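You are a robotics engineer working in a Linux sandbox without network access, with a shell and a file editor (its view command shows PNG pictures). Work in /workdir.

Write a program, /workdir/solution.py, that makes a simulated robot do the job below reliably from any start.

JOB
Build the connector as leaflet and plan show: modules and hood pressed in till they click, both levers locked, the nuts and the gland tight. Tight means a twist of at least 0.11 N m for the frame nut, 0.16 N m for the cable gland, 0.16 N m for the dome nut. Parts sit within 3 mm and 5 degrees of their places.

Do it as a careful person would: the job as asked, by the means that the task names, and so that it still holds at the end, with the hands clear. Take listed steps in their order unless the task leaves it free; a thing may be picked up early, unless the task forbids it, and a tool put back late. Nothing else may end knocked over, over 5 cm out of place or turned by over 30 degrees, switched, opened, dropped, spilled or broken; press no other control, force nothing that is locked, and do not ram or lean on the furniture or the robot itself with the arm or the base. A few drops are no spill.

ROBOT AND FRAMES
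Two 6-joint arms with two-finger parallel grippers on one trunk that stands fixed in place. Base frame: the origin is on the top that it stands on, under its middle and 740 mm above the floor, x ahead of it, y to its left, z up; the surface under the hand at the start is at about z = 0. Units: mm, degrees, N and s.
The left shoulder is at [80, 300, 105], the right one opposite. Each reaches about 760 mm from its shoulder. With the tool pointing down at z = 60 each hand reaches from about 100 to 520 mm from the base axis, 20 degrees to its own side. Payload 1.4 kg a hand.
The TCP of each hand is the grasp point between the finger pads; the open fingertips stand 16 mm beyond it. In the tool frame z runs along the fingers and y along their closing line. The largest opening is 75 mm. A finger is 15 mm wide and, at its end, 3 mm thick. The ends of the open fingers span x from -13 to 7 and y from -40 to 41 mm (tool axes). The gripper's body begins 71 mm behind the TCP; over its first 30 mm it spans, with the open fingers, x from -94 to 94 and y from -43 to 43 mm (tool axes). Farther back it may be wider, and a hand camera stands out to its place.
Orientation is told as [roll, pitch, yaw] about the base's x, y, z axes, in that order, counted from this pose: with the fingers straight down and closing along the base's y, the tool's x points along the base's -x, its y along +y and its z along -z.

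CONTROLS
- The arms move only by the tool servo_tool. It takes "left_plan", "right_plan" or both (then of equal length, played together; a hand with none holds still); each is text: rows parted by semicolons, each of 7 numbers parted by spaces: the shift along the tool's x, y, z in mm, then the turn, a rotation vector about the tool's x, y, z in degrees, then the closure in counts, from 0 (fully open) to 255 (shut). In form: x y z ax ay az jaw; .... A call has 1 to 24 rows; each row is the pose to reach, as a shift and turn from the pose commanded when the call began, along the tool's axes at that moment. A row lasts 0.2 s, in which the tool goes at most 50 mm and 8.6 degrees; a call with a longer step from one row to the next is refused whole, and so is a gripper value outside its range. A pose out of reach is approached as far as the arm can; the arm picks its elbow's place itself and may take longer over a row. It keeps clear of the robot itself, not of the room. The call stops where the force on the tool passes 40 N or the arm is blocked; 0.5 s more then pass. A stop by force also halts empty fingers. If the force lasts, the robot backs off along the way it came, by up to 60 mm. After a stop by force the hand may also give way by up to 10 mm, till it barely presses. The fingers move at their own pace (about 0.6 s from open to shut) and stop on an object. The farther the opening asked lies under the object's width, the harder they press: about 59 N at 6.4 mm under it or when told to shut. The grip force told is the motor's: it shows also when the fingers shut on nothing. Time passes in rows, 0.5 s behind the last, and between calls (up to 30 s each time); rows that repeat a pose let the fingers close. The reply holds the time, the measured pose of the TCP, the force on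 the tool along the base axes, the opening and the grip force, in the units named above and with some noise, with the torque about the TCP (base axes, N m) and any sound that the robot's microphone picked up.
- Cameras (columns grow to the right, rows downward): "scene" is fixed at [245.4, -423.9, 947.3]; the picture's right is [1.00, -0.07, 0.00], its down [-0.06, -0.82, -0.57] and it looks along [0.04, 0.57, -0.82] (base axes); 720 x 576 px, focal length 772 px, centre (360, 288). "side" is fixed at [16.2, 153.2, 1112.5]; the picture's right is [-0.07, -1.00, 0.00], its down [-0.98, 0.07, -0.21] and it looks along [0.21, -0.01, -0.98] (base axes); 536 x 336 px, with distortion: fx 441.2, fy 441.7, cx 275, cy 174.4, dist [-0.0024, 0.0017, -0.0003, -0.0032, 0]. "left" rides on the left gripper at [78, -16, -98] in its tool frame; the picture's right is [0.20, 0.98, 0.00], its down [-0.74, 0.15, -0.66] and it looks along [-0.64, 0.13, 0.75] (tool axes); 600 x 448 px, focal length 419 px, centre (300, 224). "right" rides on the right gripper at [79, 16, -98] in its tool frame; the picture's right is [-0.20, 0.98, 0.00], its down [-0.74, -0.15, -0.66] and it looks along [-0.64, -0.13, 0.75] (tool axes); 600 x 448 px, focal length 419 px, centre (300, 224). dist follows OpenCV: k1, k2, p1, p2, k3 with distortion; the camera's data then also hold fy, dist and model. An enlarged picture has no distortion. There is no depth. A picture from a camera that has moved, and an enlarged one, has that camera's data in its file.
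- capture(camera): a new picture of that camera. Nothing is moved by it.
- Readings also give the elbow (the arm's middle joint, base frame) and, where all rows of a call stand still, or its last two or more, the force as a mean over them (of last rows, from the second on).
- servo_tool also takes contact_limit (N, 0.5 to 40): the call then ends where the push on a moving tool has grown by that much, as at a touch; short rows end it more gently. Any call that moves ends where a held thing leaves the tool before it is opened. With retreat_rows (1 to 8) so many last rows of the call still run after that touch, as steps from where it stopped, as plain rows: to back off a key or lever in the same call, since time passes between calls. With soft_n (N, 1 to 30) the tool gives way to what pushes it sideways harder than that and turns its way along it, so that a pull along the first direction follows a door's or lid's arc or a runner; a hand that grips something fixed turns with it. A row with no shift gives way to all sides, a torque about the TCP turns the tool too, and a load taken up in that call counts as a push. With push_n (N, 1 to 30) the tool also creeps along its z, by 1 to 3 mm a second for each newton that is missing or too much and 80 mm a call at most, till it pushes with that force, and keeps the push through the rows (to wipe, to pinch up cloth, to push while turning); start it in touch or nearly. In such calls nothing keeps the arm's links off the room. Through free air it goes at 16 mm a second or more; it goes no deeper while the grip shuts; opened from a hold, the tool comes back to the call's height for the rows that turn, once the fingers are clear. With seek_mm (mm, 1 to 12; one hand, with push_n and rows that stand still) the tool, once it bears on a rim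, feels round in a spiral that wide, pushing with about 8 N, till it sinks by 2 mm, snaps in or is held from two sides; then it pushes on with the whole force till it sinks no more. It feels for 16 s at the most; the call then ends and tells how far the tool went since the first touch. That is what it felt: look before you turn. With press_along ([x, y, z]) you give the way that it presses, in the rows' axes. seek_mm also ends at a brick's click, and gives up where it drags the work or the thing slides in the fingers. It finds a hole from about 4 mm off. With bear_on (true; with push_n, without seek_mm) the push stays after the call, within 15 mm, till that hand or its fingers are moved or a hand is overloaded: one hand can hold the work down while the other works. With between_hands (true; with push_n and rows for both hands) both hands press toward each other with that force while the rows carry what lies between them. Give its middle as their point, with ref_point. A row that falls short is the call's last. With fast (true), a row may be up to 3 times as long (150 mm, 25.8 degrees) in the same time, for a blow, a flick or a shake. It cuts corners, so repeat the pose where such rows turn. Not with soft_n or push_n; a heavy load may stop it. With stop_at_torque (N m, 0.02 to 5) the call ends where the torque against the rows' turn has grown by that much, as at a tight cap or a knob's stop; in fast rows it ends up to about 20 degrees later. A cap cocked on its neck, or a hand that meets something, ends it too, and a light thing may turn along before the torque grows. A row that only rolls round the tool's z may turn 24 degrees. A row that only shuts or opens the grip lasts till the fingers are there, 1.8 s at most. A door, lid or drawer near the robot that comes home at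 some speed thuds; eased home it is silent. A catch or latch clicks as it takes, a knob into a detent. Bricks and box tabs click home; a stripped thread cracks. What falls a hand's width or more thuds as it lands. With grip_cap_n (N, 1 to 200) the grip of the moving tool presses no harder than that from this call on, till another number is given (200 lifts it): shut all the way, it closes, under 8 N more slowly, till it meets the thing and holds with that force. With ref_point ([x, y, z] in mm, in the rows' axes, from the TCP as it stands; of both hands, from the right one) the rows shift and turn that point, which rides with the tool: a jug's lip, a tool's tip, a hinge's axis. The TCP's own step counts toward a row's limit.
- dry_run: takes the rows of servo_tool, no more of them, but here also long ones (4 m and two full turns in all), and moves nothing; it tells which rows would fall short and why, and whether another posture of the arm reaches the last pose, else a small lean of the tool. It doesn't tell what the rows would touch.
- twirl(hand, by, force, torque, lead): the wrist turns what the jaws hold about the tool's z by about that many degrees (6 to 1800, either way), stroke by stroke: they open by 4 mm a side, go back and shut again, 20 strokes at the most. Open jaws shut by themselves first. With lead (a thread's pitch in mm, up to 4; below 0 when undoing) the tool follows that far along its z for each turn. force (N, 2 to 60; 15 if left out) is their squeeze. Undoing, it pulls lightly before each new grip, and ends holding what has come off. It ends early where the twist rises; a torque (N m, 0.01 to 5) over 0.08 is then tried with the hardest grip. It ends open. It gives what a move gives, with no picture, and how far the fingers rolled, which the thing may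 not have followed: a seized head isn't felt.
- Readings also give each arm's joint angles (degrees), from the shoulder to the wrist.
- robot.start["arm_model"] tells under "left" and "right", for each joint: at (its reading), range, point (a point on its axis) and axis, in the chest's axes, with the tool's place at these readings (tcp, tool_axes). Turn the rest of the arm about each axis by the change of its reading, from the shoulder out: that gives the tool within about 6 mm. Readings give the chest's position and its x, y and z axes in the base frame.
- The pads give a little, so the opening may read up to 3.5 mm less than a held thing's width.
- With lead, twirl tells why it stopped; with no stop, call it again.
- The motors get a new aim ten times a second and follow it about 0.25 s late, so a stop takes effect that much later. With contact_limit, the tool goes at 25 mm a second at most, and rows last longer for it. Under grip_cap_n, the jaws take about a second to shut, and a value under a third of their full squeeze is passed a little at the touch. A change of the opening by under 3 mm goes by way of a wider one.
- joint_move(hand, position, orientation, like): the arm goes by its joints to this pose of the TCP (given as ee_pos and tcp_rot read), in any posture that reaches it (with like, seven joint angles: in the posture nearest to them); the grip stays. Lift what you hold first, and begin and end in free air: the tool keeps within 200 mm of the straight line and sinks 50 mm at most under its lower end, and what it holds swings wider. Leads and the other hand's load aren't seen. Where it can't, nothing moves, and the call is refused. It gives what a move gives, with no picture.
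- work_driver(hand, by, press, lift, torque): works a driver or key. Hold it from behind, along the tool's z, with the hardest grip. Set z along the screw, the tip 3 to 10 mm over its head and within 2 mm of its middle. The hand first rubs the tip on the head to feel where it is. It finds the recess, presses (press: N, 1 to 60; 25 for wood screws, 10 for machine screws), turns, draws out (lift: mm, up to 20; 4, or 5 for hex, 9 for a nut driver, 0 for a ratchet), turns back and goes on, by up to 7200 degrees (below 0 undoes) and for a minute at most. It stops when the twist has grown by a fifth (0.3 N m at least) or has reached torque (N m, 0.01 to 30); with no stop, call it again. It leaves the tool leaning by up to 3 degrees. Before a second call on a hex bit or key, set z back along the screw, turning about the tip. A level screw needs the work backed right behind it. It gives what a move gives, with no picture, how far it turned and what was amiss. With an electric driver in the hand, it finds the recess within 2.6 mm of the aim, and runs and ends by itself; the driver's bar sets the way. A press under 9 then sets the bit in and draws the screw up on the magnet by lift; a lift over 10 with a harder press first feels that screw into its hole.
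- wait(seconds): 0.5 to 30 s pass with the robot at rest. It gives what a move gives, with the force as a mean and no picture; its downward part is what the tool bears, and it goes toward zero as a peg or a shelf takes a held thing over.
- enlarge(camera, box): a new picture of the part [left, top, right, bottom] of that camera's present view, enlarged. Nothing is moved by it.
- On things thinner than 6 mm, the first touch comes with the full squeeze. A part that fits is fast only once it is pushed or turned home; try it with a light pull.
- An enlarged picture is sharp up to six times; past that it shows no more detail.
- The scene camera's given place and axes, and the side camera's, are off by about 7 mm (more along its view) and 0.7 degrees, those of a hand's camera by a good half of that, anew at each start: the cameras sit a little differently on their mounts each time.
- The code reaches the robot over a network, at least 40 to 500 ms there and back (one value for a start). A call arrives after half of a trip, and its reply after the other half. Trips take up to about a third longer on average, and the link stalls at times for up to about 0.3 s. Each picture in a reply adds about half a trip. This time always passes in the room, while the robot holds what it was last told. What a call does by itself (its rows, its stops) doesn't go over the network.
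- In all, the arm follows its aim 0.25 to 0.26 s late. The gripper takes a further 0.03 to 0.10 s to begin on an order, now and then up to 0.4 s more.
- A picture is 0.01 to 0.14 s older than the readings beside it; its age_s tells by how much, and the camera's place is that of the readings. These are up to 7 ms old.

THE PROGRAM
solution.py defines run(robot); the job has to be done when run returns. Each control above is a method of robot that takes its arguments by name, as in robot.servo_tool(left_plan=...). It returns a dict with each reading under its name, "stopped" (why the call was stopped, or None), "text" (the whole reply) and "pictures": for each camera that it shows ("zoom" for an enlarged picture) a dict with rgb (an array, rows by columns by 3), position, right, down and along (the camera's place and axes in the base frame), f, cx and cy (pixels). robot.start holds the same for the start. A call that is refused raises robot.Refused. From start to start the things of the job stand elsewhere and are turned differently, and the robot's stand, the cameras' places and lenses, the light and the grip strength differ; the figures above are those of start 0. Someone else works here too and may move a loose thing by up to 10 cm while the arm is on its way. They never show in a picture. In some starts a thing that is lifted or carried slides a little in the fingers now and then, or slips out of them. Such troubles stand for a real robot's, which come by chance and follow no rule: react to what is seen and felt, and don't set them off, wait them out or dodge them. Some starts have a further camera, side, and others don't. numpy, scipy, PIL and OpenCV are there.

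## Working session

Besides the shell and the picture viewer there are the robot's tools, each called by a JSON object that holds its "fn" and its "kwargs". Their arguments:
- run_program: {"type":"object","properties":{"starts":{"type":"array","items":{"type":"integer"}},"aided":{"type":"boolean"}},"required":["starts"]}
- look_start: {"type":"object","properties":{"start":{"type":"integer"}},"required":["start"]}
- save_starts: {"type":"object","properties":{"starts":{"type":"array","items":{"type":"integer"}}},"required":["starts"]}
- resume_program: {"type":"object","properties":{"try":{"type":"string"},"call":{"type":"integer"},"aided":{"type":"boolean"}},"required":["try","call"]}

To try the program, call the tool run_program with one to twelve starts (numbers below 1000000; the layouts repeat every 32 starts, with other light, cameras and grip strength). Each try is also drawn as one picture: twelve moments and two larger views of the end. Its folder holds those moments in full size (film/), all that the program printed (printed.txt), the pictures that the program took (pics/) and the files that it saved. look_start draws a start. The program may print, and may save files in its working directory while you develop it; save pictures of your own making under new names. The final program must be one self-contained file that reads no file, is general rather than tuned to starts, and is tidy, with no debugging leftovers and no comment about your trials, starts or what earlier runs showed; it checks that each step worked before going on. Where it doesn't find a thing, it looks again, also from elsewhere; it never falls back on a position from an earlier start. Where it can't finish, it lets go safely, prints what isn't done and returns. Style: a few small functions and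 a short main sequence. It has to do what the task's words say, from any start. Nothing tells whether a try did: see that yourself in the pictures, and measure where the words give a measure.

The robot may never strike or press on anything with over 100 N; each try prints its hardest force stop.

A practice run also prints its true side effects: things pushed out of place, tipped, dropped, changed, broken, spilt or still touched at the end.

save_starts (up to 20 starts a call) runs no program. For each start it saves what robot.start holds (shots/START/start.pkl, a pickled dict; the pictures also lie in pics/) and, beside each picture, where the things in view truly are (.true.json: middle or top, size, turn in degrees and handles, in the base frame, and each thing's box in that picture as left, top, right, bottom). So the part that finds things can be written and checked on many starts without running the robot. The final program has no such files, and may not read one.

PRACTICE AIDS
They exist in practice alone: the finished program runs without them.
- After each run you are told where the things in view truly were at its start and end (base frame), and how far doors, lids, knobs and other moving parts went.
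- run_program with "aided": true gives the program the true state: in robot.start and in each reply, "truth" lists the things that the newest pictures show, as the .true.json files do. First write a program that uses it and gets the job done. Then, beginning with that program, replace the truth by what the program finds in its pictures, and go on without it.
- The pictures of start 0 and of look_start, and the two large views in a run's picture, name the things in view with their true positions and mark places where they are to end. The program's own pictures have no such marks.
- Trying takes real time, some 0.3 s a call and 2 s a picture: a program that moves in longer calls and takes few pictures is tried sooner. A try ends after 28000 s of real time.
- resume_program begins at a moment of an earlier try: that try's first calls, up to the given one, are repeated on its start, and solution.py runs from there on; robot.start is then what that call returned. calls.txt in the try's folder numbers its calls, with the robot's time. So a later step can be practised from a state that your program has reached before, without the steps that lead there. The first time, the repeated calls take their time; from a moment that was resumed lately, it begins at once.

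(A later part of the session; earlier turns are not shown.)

```bash
cd /workdir && ls && wc -l src/*.py dev/*.py && cat build.py && cat src/a_geometry.py src/b_view.py
```

```text
build.py
dev
kin0.py
pics
runs
shots
solution.py
src
start0
summ.py
summ2.py
truth_all.pkl
   147 src/a_geometry.py
   117 src/b_view.py
    81 src/c_shapes.py
   179 src/d_arm.py
   206 src/e_bench.py
   138 src/g_handle.py
    37 dev/armerr.py
     8 dev/calls.py
    24 dev/fit_base.py
    48 dev/fit_finger.py
    79 dev/harness.py
    93 dev/joint.py
    57 dev/kin.py
    24 dev/lag.py
    35 dev/logr.py
     7 dev/m_cal.py
     9 dev/m_x.py
    11 dev/mont.py
    15 dev/ortho.py
    12 dev/rect.py
   948 dev/sol.py
   108 dev/vis.py
    56 dev/x_lib.py
  2439 total
"""python3 build.py [dev main file] : joins src/*.py; without a dev file builds the final program (note() calls stripped)"""
import sys,glob,ast
src=''.join(open(f).read() for f in sorted(glob.glob('/workdir/src/*.py')))
def strip(src):
    lines=src.split('\n');drop=set()
    for n in ast.walk(ast.parse(src)):
        if isinstance(n,ast.Expr) and isinstance(n.value,ast.Call) and getattr(n.value.func,'id','') in('note','show','checkpoint'): drop|=set(range(n.lineno-1,n.end_lineno))
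    return '\n'.join(l for i,l in enumerate(lines) if i not in drop).rstrip()+'\n'
harness=open('/workdir/dev/harness.py').read()
open('/workdir/dev/sol.py','w').write(src+'\n'+harness)
if len(sys.argv)>1: out=src+'\n'+harness+'\n'+''.join(open(f).read() for f in sys.argv[1:])
else: out=strip(src)
compile(out,'solution.py','exec');open('/workdir/solution.py','w').write(out);print(len(out.split('\n')),'lines')
"""Build the modular connector with two arms and their hand cameras.

Every part is found by fitting its edges in the pictures. The same fits, on the fixed base, correct
the arms' readings. Poses are 4 x 4 matrices in the robot's frame; units are mm, degrees and N.
"""
from functools import lru_cache
from itertools import product

import cv2
import numpy as np
from numpy.linalg import inv, norm
from scipy.optimize import least_squares
from scipy.spatial import ConvexHull
from scipy.spatial.distance import cdist


class Trouble(Exception):
    """A step did not work."""


# ---------------------------------------------------------------- geometry

def pose(x=0, y=0, z=0, rx=0, ry=0, rz=0):
    """A shift and a rotation vector as a matrix."""
    T = np.eye(4)
    T[:3, :3] = cv2.Rodrigues(np.radians([rx, ry, rz], dtype=float))[0]
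    T[:3, 3] = x, y, z
    return T


def gap(A, B):
    """The shift and rotation vector that lead from A to B, in A's axes."""
    D = inv(A) @ B
    R = D[:3, :3]
    axis = np.array([R[2, 1] - R[1, 2], R[0, 2] - R[2, 0], R[1, 0] - R[0, 1]]) / 2
    angle = np.arctan2(norm(axis), (np.trace(R) - 1) / 2)
    turn = cv2.Rodrigues(R)[0].ravel() if angle > 3 else axis * angle / max(norm(axis), 1e-12)
    return np.concatenate([D[:3, 3], np.degrees(turn)])


def apply(T, points):
    return np.asarray(points, float) @ T[:3, :3].T + T[:3, 3]


def unit(v):
    return v / norm(v, axis=-1, keepdims=True)


def about(point, turn):
    """The motion that turns by a rotation vector about a point."""
    return pose(*point, *turn) @ pose(*-np.asarray(point, float))


def carry(T):
    """The matrix that takes a small shift and turn from T's axes to the outer ones."""
    A = np.zeros((6, 6))
    A[:3, :3] = A[3:, 3:] = T[:3, :3]
    A[:3, 3:] = np.radians(np.cross(T[:3, 3], T[:3, :3].T)).T
    return A


def heading(T):
    return np.degrees(np.arctan2(T[1, 0], T[0, 0]))


def upright(T, z=0):
    """The pose on a level surface that is nearest to T."""
    return pose(T[0, 3], T[1, 3], z, rz=heading(T))


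def rect(x, y, z, at=(0, 0)):
    return np.array([[at[0] + i * x / 2, at[1] + j * y / 2, z] for i, j in ((1, 1), (-1, 1), (-1, -1), (1, -1))])


def ring(d, z, at=(0, 0), n=24):
    a = np.arange(n) * 2 * np.pi / n
    return np.c_[at[0] + d / 2 * np.cos(a), at[1] + d / 2 * np.sin(a), np.full(n, z)]


def box(x, y, z0, z1, at=(0, 0)):
    return np.r_[rect(x, y, z0, at), rect(x, y, z1, at)]


def rod(d, z0, z1, at=(0, 0), n=24):
    return np.r_[ring(d, z0, at, n), ring(d, z1, at, n)]


class Shape:
    """Convex solids and flat marks, with points along their edges; plain solids have no such points."""

    def __init__(self, solids=(), marks=(), plain=(), step=2.0):
        self.solids = [np.asarray(points, float) for points in (*solids, *plain)]
        hulls = [ConvexHull(points) for points in self.solids]
        self.planes = [np.unique(hull.equations.round(5), axis=0) for hull in hulls]
        lines = []
        for hull in hulls[:len(solids)]:
            for i, neighbours in enumerate(hull.neighbors):
                for j in neighbours[neighbours > i]:
                    n1, n2 = hull.equations[[i, j], :3]
                    if n1 @ n2 < 0.9999:
                        ends = hull.points[np.intersect1d(hull.simplices[i], hull.simplices[j])]
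                        lines.append((*ends, n1, n2, n1 @ n2 < 0.85))
        for points in marks:
            n = unit(np.cross(points[1] - points[0], points[2] - points[1]))
            lines += [(a, b, n, n, True) for a, b in zip(points, np.roll(points, -1, 0))]
        rows = [np.zeros((0, 13))]
        for a, b, n1, n2, sharp in lines:
            count = max(1, round(norm(b - a) / step))
            along = (np.arange(count)[:, None] + 0.5) / count
            rows.append(np.c_[a + (b - a) * along, np.tile(np.r_[unit(b - a), n1, n2, sharp], (count, 1))])
        self.edges = np.vstack(rows)  # point, direction, both faces' normals, sharp or not

    def plus(self, other, T):
        """This shape with another one set at T."""
        both, edges = Shape(), other.edges.copy()
        edges[:, :12] = (edges[:, :12].reshape(-1, 3) @ T[:3, :3].T).reshape(-1, 12)
        edges[:, :3] += T[:3, 3]
        both.solids = self.solids + [apply(T, points) for points in other.solids]
        both.planes = self.planes + [planes @ inv(T) for planes in other.planes]
        both.edges = np.vstack([self.edges, edges])
        return both

    def distance(self, points):
        """How far the points lie outside the shape, at least."""
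        starts = np.cumsum([0] + [len(planes) for planes in self.planes[:-1]])
        planes = np.vstack(self.planes)
        return np.maximum.reduceat(planes[:, :3] @ points.T + planes[:, 3:], starts).min(0)

    def hides(self, eye, points):
        hidden = np.zeros(len(points), bool)
        for planes in self.planes:
            a = points @ planes[:, :3].T + planes[:, 3] + 0.05
            b = planes[:, :3] @ eye + planes[:, 3] + 0.05
            t = a / (a - b + 1e-12)
            enter = np.where(a > 0, np.where(b > 0, 9, t), 0).max(1)
            hidden |= enter < np.where((b > 0) & (a <= 0), t, 1).min(1)
        return hidden

    def outline(self, eye):
        """The edge points that show from the eye."""
        edges = self.edges
        sight = unit(eye - edges[:, :3])
        f1, f2 = (sight * edges[:, 6:9]).sum(1), (sight * edges[:, 9:12]).sum(1)
        edges = edges[np.where(edges[:, 12] > 0, np.maximum(f1, f2) > 0.12, f1 * f2 < 0)]
        return edges[~self.hides(eye, edges[:, :3])]


# ---------------------------------------------------------------- pictures

class View:
    """A hand camera's picture, with the camera's pose and the shapes that hide parts of it."""

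    def __init__(self, picture, camera):
        self.rgb, self.f, self.camera = picture['rgb'], picture['f'], camera
        self.centre = np.array([picture['cx'], picture['cy']]) - 0.5
        self.size = np.array(self.rgb.shape[1::-1])
        self.tone = cv2.GaussianBlur(np.sqrt(self.rgb.astype(np.float32) * 255), (0, 0), 0.8)
        self.free = np.ones(self.rgb.shape[:2], bool)
        self.hiders = []
        self.strength = None

    def pixels(self, points):
        p = apply(inv(self.camera), points)
        return p[..., :2] / np.maximum(p[..., 2:], 1) * self.f + self.centre

    def rays(self, pixels):
        flat = (np.asarray(pixels, float) - self.centre) / self.f
        return np.concatenate([flat, np.ones_like(flat[..., :1])], -1) @ self.camera[:3, :3].T

    def ground(self, pixels, z=0):
        """Where the pixels' rays reach the height z."""
        rays, eye = self.rays(pixels), self.camera[:3, 3]
        return eye + rays * (z - eye[2]) / np.minimum(rays[..., 2:], -0.02)

    def cover(self, shape, T, grow=0):
        """The pixels that a shape covers."""
        mask = np.zeros(self.free.shape, np.uint8)
        for solid in shape.solids:
            corners = self.pixels(apply(T, solid)).clip(-9000, 9000)
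            if apply(inv(self.camera) @ T, solid)[:, 2].min() > 5:
                cv2.fillConvexPoly(mask, cv2.convexHull(corners.round().astype(np.int32)), 1)
        return cv2.dilate(mask, np.ones((2 * grow + 1,) * 2, np.uint8)) > 0

    def samples(self, shape, T):
        """The shape's edge points in sight: in its own frame, as pixels, and the edges' normals there."""
        eye = self.camera[:3, 3]
        edges = shape.outline(apply(inv(T), eye))
        points = apply(T, edges[:, :3])
        at = self.pixels(points)
        along = self.pixels(points + 0.1 * edges[:, 3:6] @ T[:3, :3].T) - at
        ok = (at > 3).all(1) & (at < self.size - 4).all(1)
        ok &= norm(along, axis=1) * norm(points - eye, axis=1) / self.f > 0.02
        ok[ok] = self.free[at[ok, 1].astype(int), at[ok, 0].astype(int)]
        for hider, place in self.hiders:
            ok[ok] = ~hider.hides(apply(inv(place), eye), apply(inv(place), points[ok]))
        return edges[ok, :3], at[ok], unit(along[ok])[:, ::-1] * [1, -1]

    def match(self, at, normals, reach):
        """How far along each normal the picture's nearest clear edge lies, and how sure that is."""
        steps = np.arange(-reach - 2, reach + 3)
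        line = at[:, None] + steps[None, :, None] * normals[:, None]
        aside = (normals[:, ::-1] * [1, -1])[:, None]
        tones = sum(cv2.remap(self.tone, np.float32(line + side * aside), None, cv2.INTER_LINEAR,
                              borderMode=cv2.BORDER_REPLICATE) for side in (-1.2, 0, 1.2))
        slope = norm(tones[:, 2:] - tones[:, :-2], axis=2) / 6
        a, b, c = slope[:, :-2], slope[:, 1:-1], slope[:, 2:]
        merit = ((b >= a) & (b > c)) * b / (b + 8) * np.exp(-0.7 * (steps[2:-2] / reach) ** 2)
        best = np.arange(len(at)), merit.argmax(1)
        a, b, c = a[best], b[best], c[best]
        offset = best[1] - reach + np.clip(0.5 * (a - c) / np.minimum(a - 2 * b + c, -1e-6), -0.5, 0.5)
        return offset, np.where(merit[best] > 0, b * b / (b * b + 25), 0)

    def edge_maps(self):
        """How strong an edge there is near each pixel, for twelve directions."""
        if self.strength is None:
            gx, gy = (cv2.Sobel(self.tone, -1, i, 1 - i, scale=1 / 8) for i in (1, 0))
            xx, xy, yy = (gx * gx).sum(2), (gx * gy).sum(2), (gy * gy).sum(2)
            angle, power = 0.5 * np.arctan2(2 * xy, xx - yy), (xx + yy) / (xx + yy + 30) * self.free
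            maps = [power * np.cos(angle - np.float32(k * np.pi / 12)) ** 16 for k in range(12)]
            self.strength = np.array([cv2.GaussianBlur(cv2.dilate(m, np.ones((3, 3))), (0, 0), 1.2) for m in maps])
        return self.strength

    def slide(self, shape, T, reach):
        """Shift the shape over the table, by reach at most, to where its edges fit best; give score and pose."""
        points, _, normals = self.samples(shape, T)
        if len(points) < 10:
            return 0, T
        keep = np.linspace(0, len(points) - 1, min(len(points), 120)).astype(int)
        bins = np.round(np.arctan2(normals[keep, 1], normals[keep, 0]) * 12 / np.pi).astype(int) % 12
        steps = np.linspace(-reach, reach, int(0.7 * reach * self.f / norm(T[:3, 3] - self.camera[:3, 3])) | 1)
        shifts = np.stack(np.meshgrid(steps, steps, 0), -1).reshape(-1, 3) * (len(steps) > 1)
        at = self.pixels(apply(T, points[keep]) + shifts[:, None]).round().astype(int).clip(0, self.size - 1)
        scores = self.edge_maps()[bins, at[..., 1], at[..., 0]].mean(1)
        return scores.max(), pose(*shifts[scores.argmax()]) @ T

    def fit(self, shape, T, prior, reaches=(8, 6, 4, 3, 2, 2), home=None):
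        """Fit the shape's edges, held to home (else T) by the information matrix prior.

        Gives the pose, the share of the edges that were found and the picture's information on the pose.
        """
        home = T if home is None else home
        for reach in reaches:
            points, at, normals = self.samples(shape, T)
            if len(points) < 10:
                return T, 0, np.zeros((6, 6))
            offset, sure = self.match(at, normals, reach)
            seen = inv(self.camera) @ T
            p = apply(seen, points)
            shift = np.c_[normals, -(normals * p[:, :2]).sum(1) / p[:, 2]] * (self.f / p[:, 2:]) @ seen[:3, :3]
            J, x, pull = np.c_[shift, np.radians(np.cross(points, shift))], np.zeros(6), prior @ gap(home, T)
            for _ in range(5):
                weight = sure / (1 + ((offset - J @ x) / (0.3 * reach)) ** 2) ** 2 / (0.7 * reach) ** 2
                info = J.T * weight @ J
                x = np.linalg.solve(info + prior, J.T * weight @ offset - pull)
            T = T @ pose(*x)
        return T, (sure * np.exp(-((offset - J @ x) / 1.2) ** 2)).sum() / (len(offset) + 5), info


def leeway(sigmas, T=np.eye(4)):
    """The information matrix for a pose T whose shifts and turns, in the outer axes, have these spreads."""
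    turn = np.kron(np.eye(2), T[:3, :3])
    return turn.T @ np.diag(1 / np.square(sigmas)) @ turn
```

```bash
cd /workdir && cat src/c_shapes.py src/d_arm.py
```

```text
# ---------------------------------------------------------------- the things, each in its own frame

def lever_shape():
    """The open lever at the base's left end, in the base's frame: two cheeks with hooks, and the bar."""
    plate = ((39.3, 42), (46, 35.5), (97.7, 32), (101, 42), (84.5, 62.5), (70, 65.7), (43.5, 48))
    hook = ((70, 65.7), (59.7, 74.3), (63.5, 77), (84.5, 62.5))
    bar = ((103.5, 27.5), (110, 36.5), (96, 46.5), (89.5, 37.5))
    cheeks = [[(i * x, y, z) for x in (28, 30) for y, z in outline] for i in SIDES for outline in (plate, hook)]
    return Shape([*cheeks, [(29 * i, y, z) for i in SIDES for y, z in bar]])


def lever_pose(side, raised):
    return pose(rz=90 - 90 * side) @ about((0, 45, 42), (raised, 0, 0))


def module_shape(d, contacts):
    return Shape([box(14, 30.6, 0, 35.8)], [ring(d, 35.8, at, 8 if d < 3 else 16) for at in contacts], step=1.5)


def board_shape(width, run, height, depth):
    """A leaning board, from the middle of its front foot."""
    face = np.array([(0, width / 2, 0), (0, -width / 2, 0), (run, -width / 2, height), (run, width / 2, height)])
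    return Shape(marks=[face], plain=[np.r_[face, rect(1, width, 0, (depth, 0))]], step=6)


SIDES = (1, -1)
SLOTS = 17 * (np.arange(6) - 2.5)
STUD = 63.6
BASE = Shape([box(108.7, 239.3, 0, 8), box(41.7, 147.9, 58, 65.5),
              *[rod(9.8, 8, 8.8, (i * 44, j * 108.9), 16) for i, j in product(SIDES, SIDES)],
              *[rod(4, 65.5, 81.5, (0, j * STUD), 12) for j in SIDES]],
             [rect(13.7, 59.7, 8, (-43, 0)), rect(38, 107, 65.5), rect(48.5, 154.2, 58)],
             [box(48.5, 154.2, 8, 58)], step=3)
LEVER = lever_shape()
HOLDER = Shape([box(200, 60, 0, 17.5)], [rect(16.9, 33, 17.5, (32 * k, 0)) for k in np.arange(6) - 2.5], step=3)
LEAFLET, PLAN = board_shape(420, 135, 265, 193), board_shape(270, 90, 179, 143)
FRAME = Shape([box(36.7, 102.2, 0, 22), *[box(19.6, 21.1, 11, 13.5, (0, j * 61.65)) for j in SIDES]],
              [*[rect(32.4, 16, 22, (0, y)) for y in SLOTS], *[ring(7, 13.5, (0, j * STUD), 12) for j in SIDES]])
NUT = Shape([rod(13.8, 0, 11.2), np.r_[rod(15.5, 11.2, 25), ring(13.5, 25.6)]], [ring(6.3, 25.6)], step=1.5)
POWER = module_shape(4.9, [(0, 8.7 * j) for j in (-1, 0, 1)])
AIR = module_shape(6.8, [(0, 6.5 * j) for j in SIDES])
SIGNAL = module_shape(2.3, [(3.6 * i, 4.35 * (j - 2.5)) for i in SIDES for j in range(6)])
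HOOD = Shape([box(50.2, 154, 0, 59.5), rod(39.2, 59.5, 64.5),
              *[apply(pose(0, j * 45, 13.4, ry=90 * i), rod(5.3, 25.1, 30.5, n=12)) for i, j in product(SIDES, SIDES)]],
             [ring(24.7, 64.5)], step=3)
GLAND = Shape([rod(24, 0, 8), apply(pose(rz=30), rod(37.1, 8, 18.5, n=6)), rod(27, 18.5, 30.5)], [ring(19.1, 30.5)])
BUNG = Shape([rod(17.7, 0, 19.6), rod(12.8, 19.6, 39.4)], step=1.5)
DOME = Shape([np.r_[rod(36, 0, 15.2), ring(24.2, 22.3)]], [ring(14.3, 22.3)])
# The table, and the camera mast that stands on it.
ROOM = Shape(plain=[box(3000, 3000, -200, 0), rod(120, 0, 110, n=12), np.r_[ring(70, 110, n=8), ring(70, 650, (-150, 0), 8)]])
WALLS = Shape(plain=[box(100, 3000, 0, 1200, (500, 0)), box(3000, 100, 0, 1200, (0, -720))])  # in the base's frame

# A finger's sections, from the tip back: z, least x, inner y and outer y (from the pad's face).
FINGER = np.array([(14.5, -5.9, 0, 2.8), (-12.4, -29.2, 0.8, 7.6), (-45, -58.9, 3, 21.2), (-66, -94, 3, 37)])


def finger_section(z, side, opening, count=2):
    back, inner, outer = (np.interp(-z, -FINGER[:, 0], FINGER[:, k]) for k in (1, 2, 3))
    return [(x, side * (opening / 2 + y), z) for x in np.linspace(back, 6.3, count) for y in (inner, outer)]


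@lru_cache(64)
def finger_shape(opening):
    """Both fingers in the tool's frame; only the outline of their front parts is used for fits."""
    pieces = [finger_section(a, side, opening) + finger_section(b, side, opening)
              for a, b in zip(FINGER[:, 0], FINGER[1:, 0]) for side in SIDES]
    shape = Shape(pieces[:4], plain=pieces[4:], step=1.5)
    shape.edges = shape.edges[(np.abs(shape.edges[:, 5]) > 0.1) | (shape.edges[:, 2] > 10)] * np.r_[np.ones(12), 0]
    return shape


@lru_cache(64)
def hand_balls(opening, side):
    """Balls (x, y, z, radius) that fill the fingers, the gripper's body and the camera, in the tool's frame."""
    fingers = [(*p, 0) for z in (16, 10, 3, -4, -12, -21, -32, -45, -55, -66) for i in SIDES
               for p in finger_section(z, i, opening, 3 + int((16 - z) / 10))]
    body = [(x, y, -86, 20) for x in range(-80, 1, 20) for y in (-30, 0, 30)]
    camera = [(x, -16 * side, -104, 25 if x > 70 else 14) for x in (5, 30, 55, 80)]
    return np.array(fingers + body + camera + [(-44, 0, z, 38) for z in (-115, -145)], float)


# ---------------------------------------------------------------- the arms

DOWN = np.diag([-1.0, 1, -1, 1])  # the tool with its fingers straight down
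LIMITS = np.array([(-148, 173), (-88, 118), (20, 175), (-88, 88), (25, 155), (-118, 118)], float)
FOREARM = np.hypot(245, 60)
SAG = np.array([0.8, 1.8, 1.8, 1.2, 1.2, 1.2])  # the most by which free joints lag behind their command


def link_frames(side, q):
    """Each joint's frame and the tool's, as the motors tell them."""
    frames = [pose(60, 300 * side, 64.1, rz=-side * q[0])]
    for step in (pose(20, 0, 40.9, ry=q[1]), pose(z=264, ry=q[2] - 90), pose(245, 0, 60, ry=q[3] - 90),
                 pose(z=-74, rx=side * (q[4] - 90)), pose(z=-35.3, rz=side * q[5]), pose(-44, 0, -131) @ DOWN):
        frames.append(frames[-1] @ step)
    return frames


def joint_angles(side, T):
    """The joint angles at which the motors tell the pose T; not a number where it is out of reach."""
    wrist = apply(T, (-44, 0, -166.3)) - (60, 300 * side, 105)
    azimuth = np.degrees(np.arctan2(wrist[1], wrist[0]))
    M = pose(rz=-azimuth) @ T @ DOWN
    pitch, lean, roll = np.arctan2(M[0, 2], M[2, 2]), -np.arcsin(M[1, 2].clip(-1, 1)), np.arctan2(M[1, 0], M[1, 1])
    r, z = np.hypot(*wrist[:2]) - 20 + 74 * np.sin(pitch), wrist[2] + 74 * np.cos(pitch)
    d = np.hypot(r, z)
    if not 20 < d < 264 + FOREARM:
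        return np.full(6, np.nan)
    shoulder = np.arctan2(r, z) - np.arccos((264 ** 2 + d * d - FOREARM ** 2) / (528 * d))
    elbow = np.pi - np.arccos((264 ** 2 + FOREARM ** 2 - d * d) / (528 * FOREARM)) + np.arctan2(60, 245)
    return np.r_[-side * azimuth, np.degrees(
        [shoulder, elbow, pitch + np.pi - shoulder - elbow, np.pi / 2 + side * lean, side * roll])]


def spare(q):
    """How far the joints stay from their limits; below zero where they cannot get there."""
    return -99 if np.isnan(q[0]) else min((q - LIMITS[:, 0]).min(), (LIMITS[:, 1] - q).min())


def camera_pose(picture):
    T = np.eye(4)
    u, _, v = np.linalg.svd(np.array([picture[key] for key in ('right', 'down', 'along')]).T)
    T[:3] = np.c_[u @ v, picture['position']]
    return T


class Arm:
    """One arm, driven in true poses: its readings are corrected by the errors that calibration finds."""

    def __init__(self, robot, name):
        self.robot, self.name, self.side = robot, name, 1 if name == 'left' else -1
        self.errors = np.zeros(12)  # of the arm's foot (shift and turn) and of its six joints
        self.jaw = 0
        self.load = None  # the part in the fingers
        self.read(robot.start)
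        self.aim = self.q  # the joint positions last commanded
        self.lens = robot.start['pictures'][name]
        self.mount = inv(self.told) @ camera_pose(self.lens)  # the camera in the tool's frame

    def read(self, reply):
        self.reply = reply
        roll, pitch, yaw = self.reading('tcp_rot')
        self.told = pose(*self.reading('ee_pos'), rz=yaw) @ pose(ry=pitch) @ pose(rx=roll) @ DOWN
        self.q = joint_angles(self.side, self.told)
        self.opening, self.force = self.reading('grip_width'), np.array(self.reading('contact_force'))
        return reply

    def reading(self, name):
        return self.reply[f'{self.name}_{name}']

    def foot(self):
        place = pose(60, 300 * self.side)
        return place @ pose(*self.errors[:6]) @ inv(place)

    def frames(self, q):
        return self.foot() @ link_frames(self.side, q + self.errors[6:])

    def tool(self, q=None):
        return self.frames(self.q if q is None else q)[-1]

    def joints(self, T):
        return joint_angles(self.side, inv(self.foot()) @ T) - self.errors[6:]

    def balls(self, q, opening=None):
        """Balls that fill the hand, and others that fill the arm's links."""
        frames = self.frames(q)
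        hand = hand_balls(round(self.opening if opening is None else opening), self.side)
        corners = frames[[0, 1, 2, 3, 4], :3, 3]
        links = np.vstack([np.linspace(a, b, n) for a, b, n in zip(corners, corners[1:], (2, 8, 8, 3))])
        return np.c_[apply(frames[-1], hand[:, :3]), hand[:, 3]], np.c_[links, np.full(len(links), 45)]

    def anchor(self):
        """Command the pose that the tool is at, which ends any push."""
        self.aim, now = self.q, self.reading
        self.read(self.robot.joint_move(hand=self.name, position=now('ee_pos'), orientation=now('tcp_rot'),
                                        like=now('joint angles')))

    def drive(self, path, **options):
        """Command the joint positions, one a row; tell whether the last was reached without a stop."""
        self.sounds = ''
        for first in range(0, len(path), 24):
            origin, part = link_frames(self.side, self.aim)[-1], path[first:][:24]
            steps = [gap(origin, link_frames(self.side, q)[-1]) for q in part]
            rows = ';'.join(' '.join(f'{v:.3f}' for v in step) + f' {self.jaw}' for step in steps)
            reply = self.read(self.robot.servo_tool(**{self.name + '_plan': rows}, **options))
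            self.aim, self.sounds = part[-1], self.sounds + reply.get('heard', '')
            note('drive', len(part), options, self.told[:3, 3], self.force, self.opening, extras(reply))
            if reply['stopped'] or 'push_n' in options or 'soft_n' in options:
                self.anchor()
            if reply['stopped']:
                return False
        return True

    def follow(self, corners, speed=220, **options):
        """Move through the joint positions, starting and ending gently."""
        fine = np.vstack([np.linspace(a, b, 1 + 40 // len(corners) + 1) for a, b in zip([self.aim, *corners], corners)])
        poses = [link_frames(self.side, q)[-1] for q in fine]
        steps = [gap(a, b) for a, b in zip(poses, poses[1:])]
        rows = np.cumsum([0] + [max(norm(step[:3]) / speed * 5, norm(step[3:]) / 8, 1e-6) for step in steps])
        paces = np.ones(int(rows[-1]) + 1)
        if len(paces) > 3:
            paces = np.r_[0.3, 0.7, paces[2:], 0.7, 0.3]
        done = np.cumsum(paces) / paces.sum() * rows[-1]
        return self.drive(np.array([np.interp(done, rows, joint) for joint in fine.T]).T, **options)

    def trace(self, poses, speed=100, **options):
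        """Move the tool through the poses, making up for what it now lags behind its command."""
        path = np.array([self.joints(T) for T in poses])
        if min(map(spare, path)) < min(0, spare(self.q)) - 1:
            raise Trouble(f'the {self.name} arm cannot reach a pose')
        return self.follow(path + np.clip(self.aim - self.q, -SAG, SAG), speed, **options)

    def line(self, T, speed=100, **options):
        start = self.tool()
        step = gap(start, T)
        return self.trace([start @ pose(*step * k / 6) for k in range(1, 7)], speed, **options)

    def settle(self, T, within=0.5, tries=5):
        """Move to T and take up what the joints' friction leaves."""
        for _ in range(tries):
            miss = gap(self.tool(), T)
            if norm(miss[:3]) < within and norm(miss[3:]) < 2 * within:
                break
            self.line(T)

    def set_jaws(self, opening, **options):
        self.jaw = int(np.clip(round(255 * (1 - opening / 75)), 0, 255))
        self.drive([self.aim], **options)

    def look(self, at=None, radius=0):
        """A picture from the hand's camera; with a point, enlarged to show so much around it."""
        zoom, f, centre = 1, self.lens['f'], np.array([self.lens['cx'], self.lens['cy']])
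        if at is not None:
            point = apply(inv(self.tool() @ self.mount), at)
            zoom = np.clip(centre[1] * point[2] / (f * radius), 1, 4)
        if zoom > 1.2:
            half = centre / zoom
            middle = np.clip(point[:2] / point[2] * f + centre, half, 2 * centre - half)
            frame = np.r_[middle - half, middle + half].round().astype(int).tolist()
            picture = self.robot.enlarge(camera=self.name, box=frame)['pictures']['zoom']
        else:
            picture = self.robot.capture(camera=self.name)['pictures'][self.name]
        view = View(picture, self.tool() @ self.mount)
        view.arm, view.q, view.tool = self, self.q, self.tool()
        view.free = ~view.cover(finger_shape(round(self.opening)), view.tool, 3)
        return view

    def fit_mount(self):
        """Find where the camera truly sits, from the fingers' outline at several openings."""
        T, prior = inv(self.mount), leeway([4, 4, 4, 0.3, 0.3, 0.3])
        for opening, reaches in ((75, (24, 16, 12, 8, 6, 4, 3, 2)), (40, (8, 6, 4, 3, 2)), (14, (6, 4, 3, 2))):
            self.set_jaws(opening)
            view = View(self.robot.capture(camera=self.name)['pictures'][self.name], np.eye(4))
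            fitted, share, info = view.fit(finger_shape(self.opening), T, prior, reaches)
            note('mount', self.name, opening, self.opening, share, gap(inv(self.mount), fitted))
            if share > 0.35:
                T, prior = fitted, prior + 0.05 * info
        self.mount = inv(T)
```

```bash
cd /workdir && cat src/e_bench.py src/g_handle.py
```

```text
# ---------------------------------------------------------------- the bench: what stands where, and free ways

RAISED = np.array([0, 5, 75, 87, 90, 0.0])
PARKED = np.array([0, -12, 62, 45, 90, 0.0])
UNSURVEYED = Shape(plain=[box(2000, 2000, 0, 80), np.r_[rect(400, 1400, 0, (340, 0)), rect(300, 1400, 285, (390, 0))]])


class Thing:
    def __init__(self, name, shape, place):
        self.name, self.shape, self.pose = name, shape, place


class Bench:
    def __init__(self, robot):
        self.robot = robot
        self.arms = [Arm(robot, 'left'), Arm(robot, 'right')]
        self.base = None
        self.fixtures = []  # the things that are not to be moved
        self.parts = []  # the parts of the job, wherever they are
        self.random = np.random.default_rng(0)

    def other(self, arm):
        return self.arms[arm is self.arms[0]]

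    def obstacles(self, *but):
        shape = ROOM
        for thing in self.fixtures + self.parts:
            if thing not in but and thing.pose is not None and all(arm.load is not thing for arm in self.arms):
                shape = shape.plus(thing.shape, thing.pose)
        return shape

    def clearance(self, arm, q, obstacles, opening=None, other_q=None):
        """How far the arm stays from the obstacles, the other arm and its own upper arm."""
        hand, links = arm.balls(q, opening)
        balls = np.vstack([hand, links[6:] - (0, 0, 0, 8)])
        others = np.vstack(self.other(arm).balls(self.other(arm).q if other_q is None else other_q))[-45:]
        return min((obstacles.distance(balls[:, :3]) - balls[:, 3]).min(), ball_gap(balls, others) - 10,
                   ball_gap(hand, links[:9]) + 10)

    def way(self, arm, goal):
        """Corners of a free way by the joints to the goal, or None."""
        obstacles = self.obstacles()

        def room(q):
            free = self.clearance(arm, q, obstacles)
            if arm.load:
                corners = apply(arm.tool(q) @ arm.load.in_hand, np.vstack(arm.load.shape.solids))
                free = min(free, obstacles.distance(corners).min())
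            return free

        def passable(a, b):
            count = int(np.abs((b - a) / [1.5, 2, 2, 3, 4, 5]).max()) + 2
            for q in self.random.permutation(np.linspace(a, b, count)):
                need = min(24, *(free - 1 + 0.3 * norm(q - end) for end, free in ends))
                if spare(q) < min(0, spare(arm.q)) or room(q) < need:
                    return False
            return True

        ends = [(q, room(q)) for q in (arm.q, goal)]
        lifts = np.outer((0, 6, 12, 20, 30, 45), (0, -1, -0.3, 0, 0, 0))
        ups, downs = ([q] + [up for up in q + lifts[1:] if passable(q, up)] for q in (arm.q, goal))
        ways = [[ups[min(k, len(ups) - 1)], downs[min(k, len(downs) - 1)]] for k in range(len(lifts))]
        for _ in range(150):
            up, down = self.random.choice(ups), self.random.choice(downs)
            ways.append([up, (up + down + 2 * RAISED) / 4 + self.random.normal(0, 20, 6), down])
        for stops in ways:
            if all(passable(a, b) for a, b in zip(stops, stops[1:])):
                return [*stops, goal]

    def go(self, arm, goal):
        for _ in range(3):
            corners = self.way(arm, goal)
            if corners is None:
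                break
            if not arm.follow(corners):
                raise Trouble(f'the {arm.name} arm was stopped on its way')
            if norm(gap(arm.tool(), arm.tool(goal))) < 20:
                return
            arm.anchor()
        raise Trouble(f'no free way for the {arm.name} arm')

    def call_up(self, arm):
        """Get the other arm out of this one's way."""
        if np.abs(self.other(arm).q - PARKED).max() > 5:
            self.go(self.other(arm), PARKED)

    def viewpoints(self, arm, target, distances, slants=(0, 20, 35)):
        """Joint positions, free of obstacles, from which the camera sees the target past the fingers."""
        obstacles, aim = self.obstacles(), pose(rx=-12) @ inv(arm.mount)
        for distance, slant in product(distances, slants):
            for azimuth, roll in product(range(0, 360, 45 if slant else 360), range(0, 360, 30)):
                eye = pose(*target, rz=azimuth) @ pose(ry=slant) @ pose(z=distance, rz=roll) @ DOWN
                q = arm.joints(eye @ aim)
                if spare(q) > 3 and self.clearance(arm, q, obstacles, other_q=PARKED) > 25:
                    yield q


def ball_gap(a, b):
    return (cdist(a[:, :3], b[:, :3]) - a[:, 3:] - b[:, 3]).min()


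# ---------------------------------------------------------------- finding the base and calibrating on it

def blobs(mask, least):
    """The middles of a mask's patches, the largest first."""
    _, _, stats, middles = cv2.connectedComponentsWithStats(mask.astype(np.uint8))
    return [middles[k] for k in 1 + np.argsort(-stats[1:, 4]) if stats[k, 4] >= least]


def best_fit(view, shape, guesses, reach, sigmas, keep=3):
    """Slide each guess, fit the most likely ones and give the best as (pose, share, information)."""
    slid = sorted((view.slide(shape, T, reach) for T in guesses), key=lambda found: -found[0])
    fits = [view.fit(shape, T, leeway(sigmas, T), (8, 6, 4, 3, 3, 2, 2)) for _, T in slid[:keep]]
    return max(fits, key=lambda fit: fit[1], default=(None, 0, None))


def spot_base(view):
    """The base's pose, if its yellow strip leads to a good fit."""
    r, g, b = np.moveaxis(view.rgb.astype(float), 2, 0)
    for middle in blobs((g > 1.7 * b + 15) & (g > 0.7 * r) & (r > g) & view.free, 80)[:4]:
        guesses = [pose(*view.ground(middle, 8)[:2], rz=yaw) @ pose(43) for yaw in range(-90, 91, 5)]
        T, share, _ = best_fit(view, BASE, guesses, 24, (20, 20, 20, 4, 4, 4), keep=5)
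        note('base?', share, T[:3, 3], heading(T))
        if share > 0.5 and abs(T[2, 3]) < 45 and T[2, 2] > 0.97:
            return T


def find_base(bench):
    """Sweep both cameras over the middle of the table; the arms turn inward only, as a wall may be near."""
    for reach, turn, arm in product((5, 18, -8), (0, 25, 50), bench.arms):
        bench.call_up(arm)
        bench.go(arm, np.array([turn, reach, 83 - 0.7 * reach, 87, 58, 90]))
        T = spot_base(arm.look())
        if T is not None:
            return arm, T
    raise Trouble('the base was not found')


def varied(positions, count):
    """So many of the joint positions, as unlike each other as can be."""
    scaled = np.array(positions) / [25, 15, 15, 25, 20, 60]
    chosen = [0]
    while len(chosen) < min(count, len(positions)):
        chosen.append(cdist(scaled, scaled[chosen]).min(1).argmax())
    return [positions[k] for k in chosen]


def adjust(arms, marks, sightings):
    """Find the arms' errors and the marks' places that agree best with all sightings of the marks."""
    def misses(x):
        for k, arm in enumerate(arms):
            arm.errors = x[12 * k:][:12]
        for mark, (a, b, yaw) in zip(marks, x[24:].reshape(-1, 3)):
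            mark.pose = pose(a, b, rz=yaw)
        out = [root @ gap(arm.tool(q) @ arm.mount, mark.pose @ inv(seen)) for arm, q, mark, seen, root in sightings]
        return np.r_[np.ravel(out), x[:24] / np.tile([5, 5, 5, 1, 1, 1] + [2.5] * 6, 2)]

    start = np.concatenate([arm.errors for arm in arms] + [(*m.pose[:2, 3], heading(m.pose)) for m in marks])
    fit = least_squares(misses, start, loss='soft_l1', f_scale=2, max_nfev=8)
    out = misses(fit.x)[:-24].reshape(-1, 6)
    note('adjust', norm(out, axis=1))


def sighting(view, mark, guess, reach):
    """Measure a mark from a view: where it lies before the camera, and how that is to be weighed."""
    guesses = [guess @ pose(rz=yaw) for yaw in (-6, -3, 0, 3, 6)]
    T, share, info = best_fit(view, mark.shape, guesses, reach, (reach, reach, reach, 4, 4, 4))
    note('sighting', view.arm.name, mark.name, view.q, share, T is not None and gap(guess, T))
    if share < 0.45:
        return []
    seen = inv(view.camera) @ T
    spread = carry(seen) @ inv(0.05 * info + leeway([30] * 6)) @ carry(seen).T + np.diag([0.5] * 3 + [0.15] * 3) ** 2
    return [(view.arm, view.q, mark, seen, np.linalg.cholesky(inv(spread)).T)]


def calibrate(bench):
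    """Find the base, then look at it and at the holder beside it from many postures of each arm."""
    for arm in bench.arms:
        bench.go(arm, RAISED)
        arm.fit_mount()
        arm.set_jaws(0)
    first, seen = find_base(bench)
    bench.base = Thing('base', BASE.plus(LEVER, lever_pose(1, 0)).plus(LEVER, lever_pose(-1, 0)), upright(seen))
    holder = Thing('holder', HOLDER, bench.base.pose @ pose(-20, -255, rz=90))
    around = [Thing('walls', WALLS, bench.base.pose), Thing('unsurveyed', UNSURVEYED, bench.base.pose)]
    bench.fixtures += [bench.base, holder, *around]
    sightings = sighting(first.look(), bench.base, seen, 10)
    for arm in (first, bench.other(first)):
        bench.call_up(arm)
        marks = [bench.base, holder]
        stands = [q for mark in marks for q in bench.viewpoints(arm, mark.pose[:3, 3], (260, 350, 440), (0, 25, 45))]
        stands = varied([arm.q] + stands, 10)[1:]
        while stands:
            stands.sort(key=lambda q: np.abs(q - arm.q).max())
            corners = bench.way(arm, stands.pop(0))
            if corners:
                arm.follow(corners)
                view, known = arm.look(), sum(s[0] is arm for s in sightings)
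                for mark in marks:
                    if len(view.samples(mark.shape, mark.pose)[0]) > 130:
                        sightings += sighting(view, mark, mark.pose, 20 if known > 3 else 55)
                adjust(bench.arms, marks, sightings)
                for thing in around:
                    thing.pose = bench.base.pose


# ---------------------------------------------------------------- taking and carrying

HOVER = 45
LEANS = (0, 12, -12, 24, -24, 36, -36)


class Kind:
    """A sort of part. Each grip is (heading, width, height) of the place where the pads take it."""

    def __init__(self, name, shape, symmetry, grips):
        self.name, self.shape, self.grips = name, shape, grips
        self.spins = [pose(rz=a) for a in range(0, 360, symmetry)]
        self.corners = np.vstack(shape.solids)
        self.middle = np.array([0, 0, self.corners[:, 2].max() / 2])
        self.radius = norm(self.corners - self.middle, axis=1).max()


KINDS = {kind.name: kind for kind in (
    Kind('frame', FRAME, 180, [(90, 36.7, 11)]),
    Kind('frame nut', NUT, 15, [(0, 15.5, 12)]),
    Kind('power module', POWER, 180, [(0, 30.6, 26)]),
    Kind('air module', AIR, 180, [(0, 30.6, 26)]),
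    Kind('signal module', SIGNAL, 180, [(0, 30.6, 26)]),
    Kind('hood', HOOD, 180, [(90, 50.2, 36)]),
    Kind('gland', GLAND, 15, [(0, 27, 28)]),
    Kind('bung', BUNG, 15, [(0, 12.8, 33)]),
    Kind('dome nut', DOME, 15, [(0, 36, 13)]))}


class Part(Thing):
    def __init__(self, kind, place):
        super().__init__(kind.name, kind.shape, place)
        self.kind = kind
        self.in_hand = None  # its pose in the tool's frame while it is held
        self.seat = None  # its pose in the base's frame once it is built in


def grasp_pose(grip, lean):
    """The tool in the part's frame, leaning about the line along which the fingers close."""
    return pose(z=grip[2], rz=grip[0]) @ pose(ry=lean) @ DOWN @ pose(z=-8)


def awkwardness(bench, arm, T, rise, opening, obstacles):
    """A cost for coming down on the tool pose T from so far above; infinite where it cannot be done."""
    low, high = arm.joints(T), arm.joints(pose(z=rise) @ T)
    slack = min(spare(low), spare(high))
    if slack < 2:
        return np.inf
    free = bench.clearance(arm, low, obstacles, opening, PARKED)
    if free > 0.5:
        free = min(free, *(bench.clearance(arm, q, obstacles, opening, PARKED) for q in (high, (low + high) / 2)))
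    return np.inf if free <= 0.5 else 6 / slack + 5 / free + (abs(low[5]) + abs(low[4] - 90)) / 300


def best_of(costs):
    return min(costs, key=lambda entry: entry[0], default=(np.inf, None))


def plan_move(bench, arm, part, goals, rise, leans=LEANS):
    """The best way for an arm to take a part to one of the goals: cost, grasp, grip's width and goal."""
    obstacles, plans = bench.obstacles(part), []
    for grip, lean in product(part.kind.grips, leans):
        grasp, width = grasp_pose(grip, lean), grip[1]
        take, spin = best_of((awkwardness(bench, arm, part.pose @ spin @ grasp, HOVER, width + 12, obstacles), spin)
                             for spin in part.kind.spins)
        if take < np.inf:
            put, goal = best_of((awkwardness(bench, arm, goal @ turn @ grasp, rise, width + 5, obstacles), goal @ turn)
                                for goal, turn in product(goals, part.kind.spins))
            plans.append((take + put + abs(lean) / 20, spin @ grasp, width, goal @ inv(spin)))
    return best_of(plans)


def look_at_part(bench, arm, part):
    """Measure a part on the table anew; tell whether it is still there."""
    view = arm.look(apply(part.pose, part.kind.middle), part.kind.radius + 25)
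    T, share, _ = best_fit(view, part.shape, [part.pose], 8, (5, 5, 2, 0.7, 0.7, 6))
    note('part', part.name, share, gap(part.pose, T))
    show('part', view, (part.shape, T))
    if share > 0.25:
        part.pose = T
    return share > 0.25


def look_at_load(view, part):
    """Measure how the part sits in the fingers; tell whether it is there."""
    free, view.free = view.free, np.ones_like(view.free)
    view.hiders = [(finger_shape(round(view.arm.opening + 1)), view.tool)]
    prior = leeway((2, 0.5, 2, 1, 3, 1), part.in_hand)
    guesses = [pose(z=-sunk) @ view.tool @ about((0, 0, 8), (0, tilt, 0)) @ part.in_hand
               for sunk, tilt in product((0, -2, 3, 6, 9, 12), (0, -6, 6))]
    fits = [view.fit(part.shape, T, prior, (8, 6, 4, 3, 2, 2)) for T in guesses]
    T, share, _ = max(fits, key=lambda fit: fit[1] + 0.02 * (fit is fits[0]))
    note('load', part.name, share, gap(view.tool @ part.in_hand, T), view.arm.opening)
    show('load', view, (part.shape, T))
    view.free, view.hiders = free, [(part.shape, T)]
    if share > 0.2:
        part.in_hand = inv(view.tool) @ T
    return share > 0.2


def take(bench, arm, part, grasp, width):
    bench.call_up(arm)
    arm.set_jaws(min(75, width + 36))
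    bench.go(arm, arm.joints(pose(z=HOVER) @ part.pose @ grasp))
    if not look_at_part(bench, arm, part):
        raise Trouble(f'the {part.name} is not where it was')
    arm.set_jaws(width + 12)
    T = part.pose @ grasp
    arm.settle(pose(z=HOVER - 5) @ T, 3)
    arm.line(pose(z=10) @ T)
    arm.settle(T, 0.6)
    note('grasp miss', gap(arm.tool(), T), arm.force)
    arm.set_jaws(0)
    note('gripped', arm.opening, width, gap(arm.tool(), T), arm.force)
    part.in_hand, arm.load = inv(arm.tool()) @ part.pose, part
    arm.line(pose(z=HOVER) @ T)


def assembly(bench):
    shape = bench.base.shape
    for part in bench.parts:
        if part.seat is not None:
            shape = shape.plus(part.shape, part.seat)
    return shape


def line_up(bench, arm, part, seat):
    """Look at the held part and at the work; give the tool's pose at which the part is at its seat."""
    view = arm.look(apply(bench.base.pose @ seat, part.kind.middle), max(75, part.kind.radius + 25))
    if not look_at_load(view, part):
        raise Trouble(f'the {part.name} is not in the fingers')
    work = assembly(bench)
    T, share, _ = view.fit(work, bench.base.pose, leeway((3, 3, 2, 0.6, 0.6, 0.6)), (12, 8, 6, 4, 3, 2, 2))
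    note('work', share, gap(bench.base.pose @ seat, T @ seat), 'part is at', gap(T @ seat, view.tool @ part.in_hand))
    show('work', view, (work, T))
    return T @ seat @ inv(part.in_hand)
```

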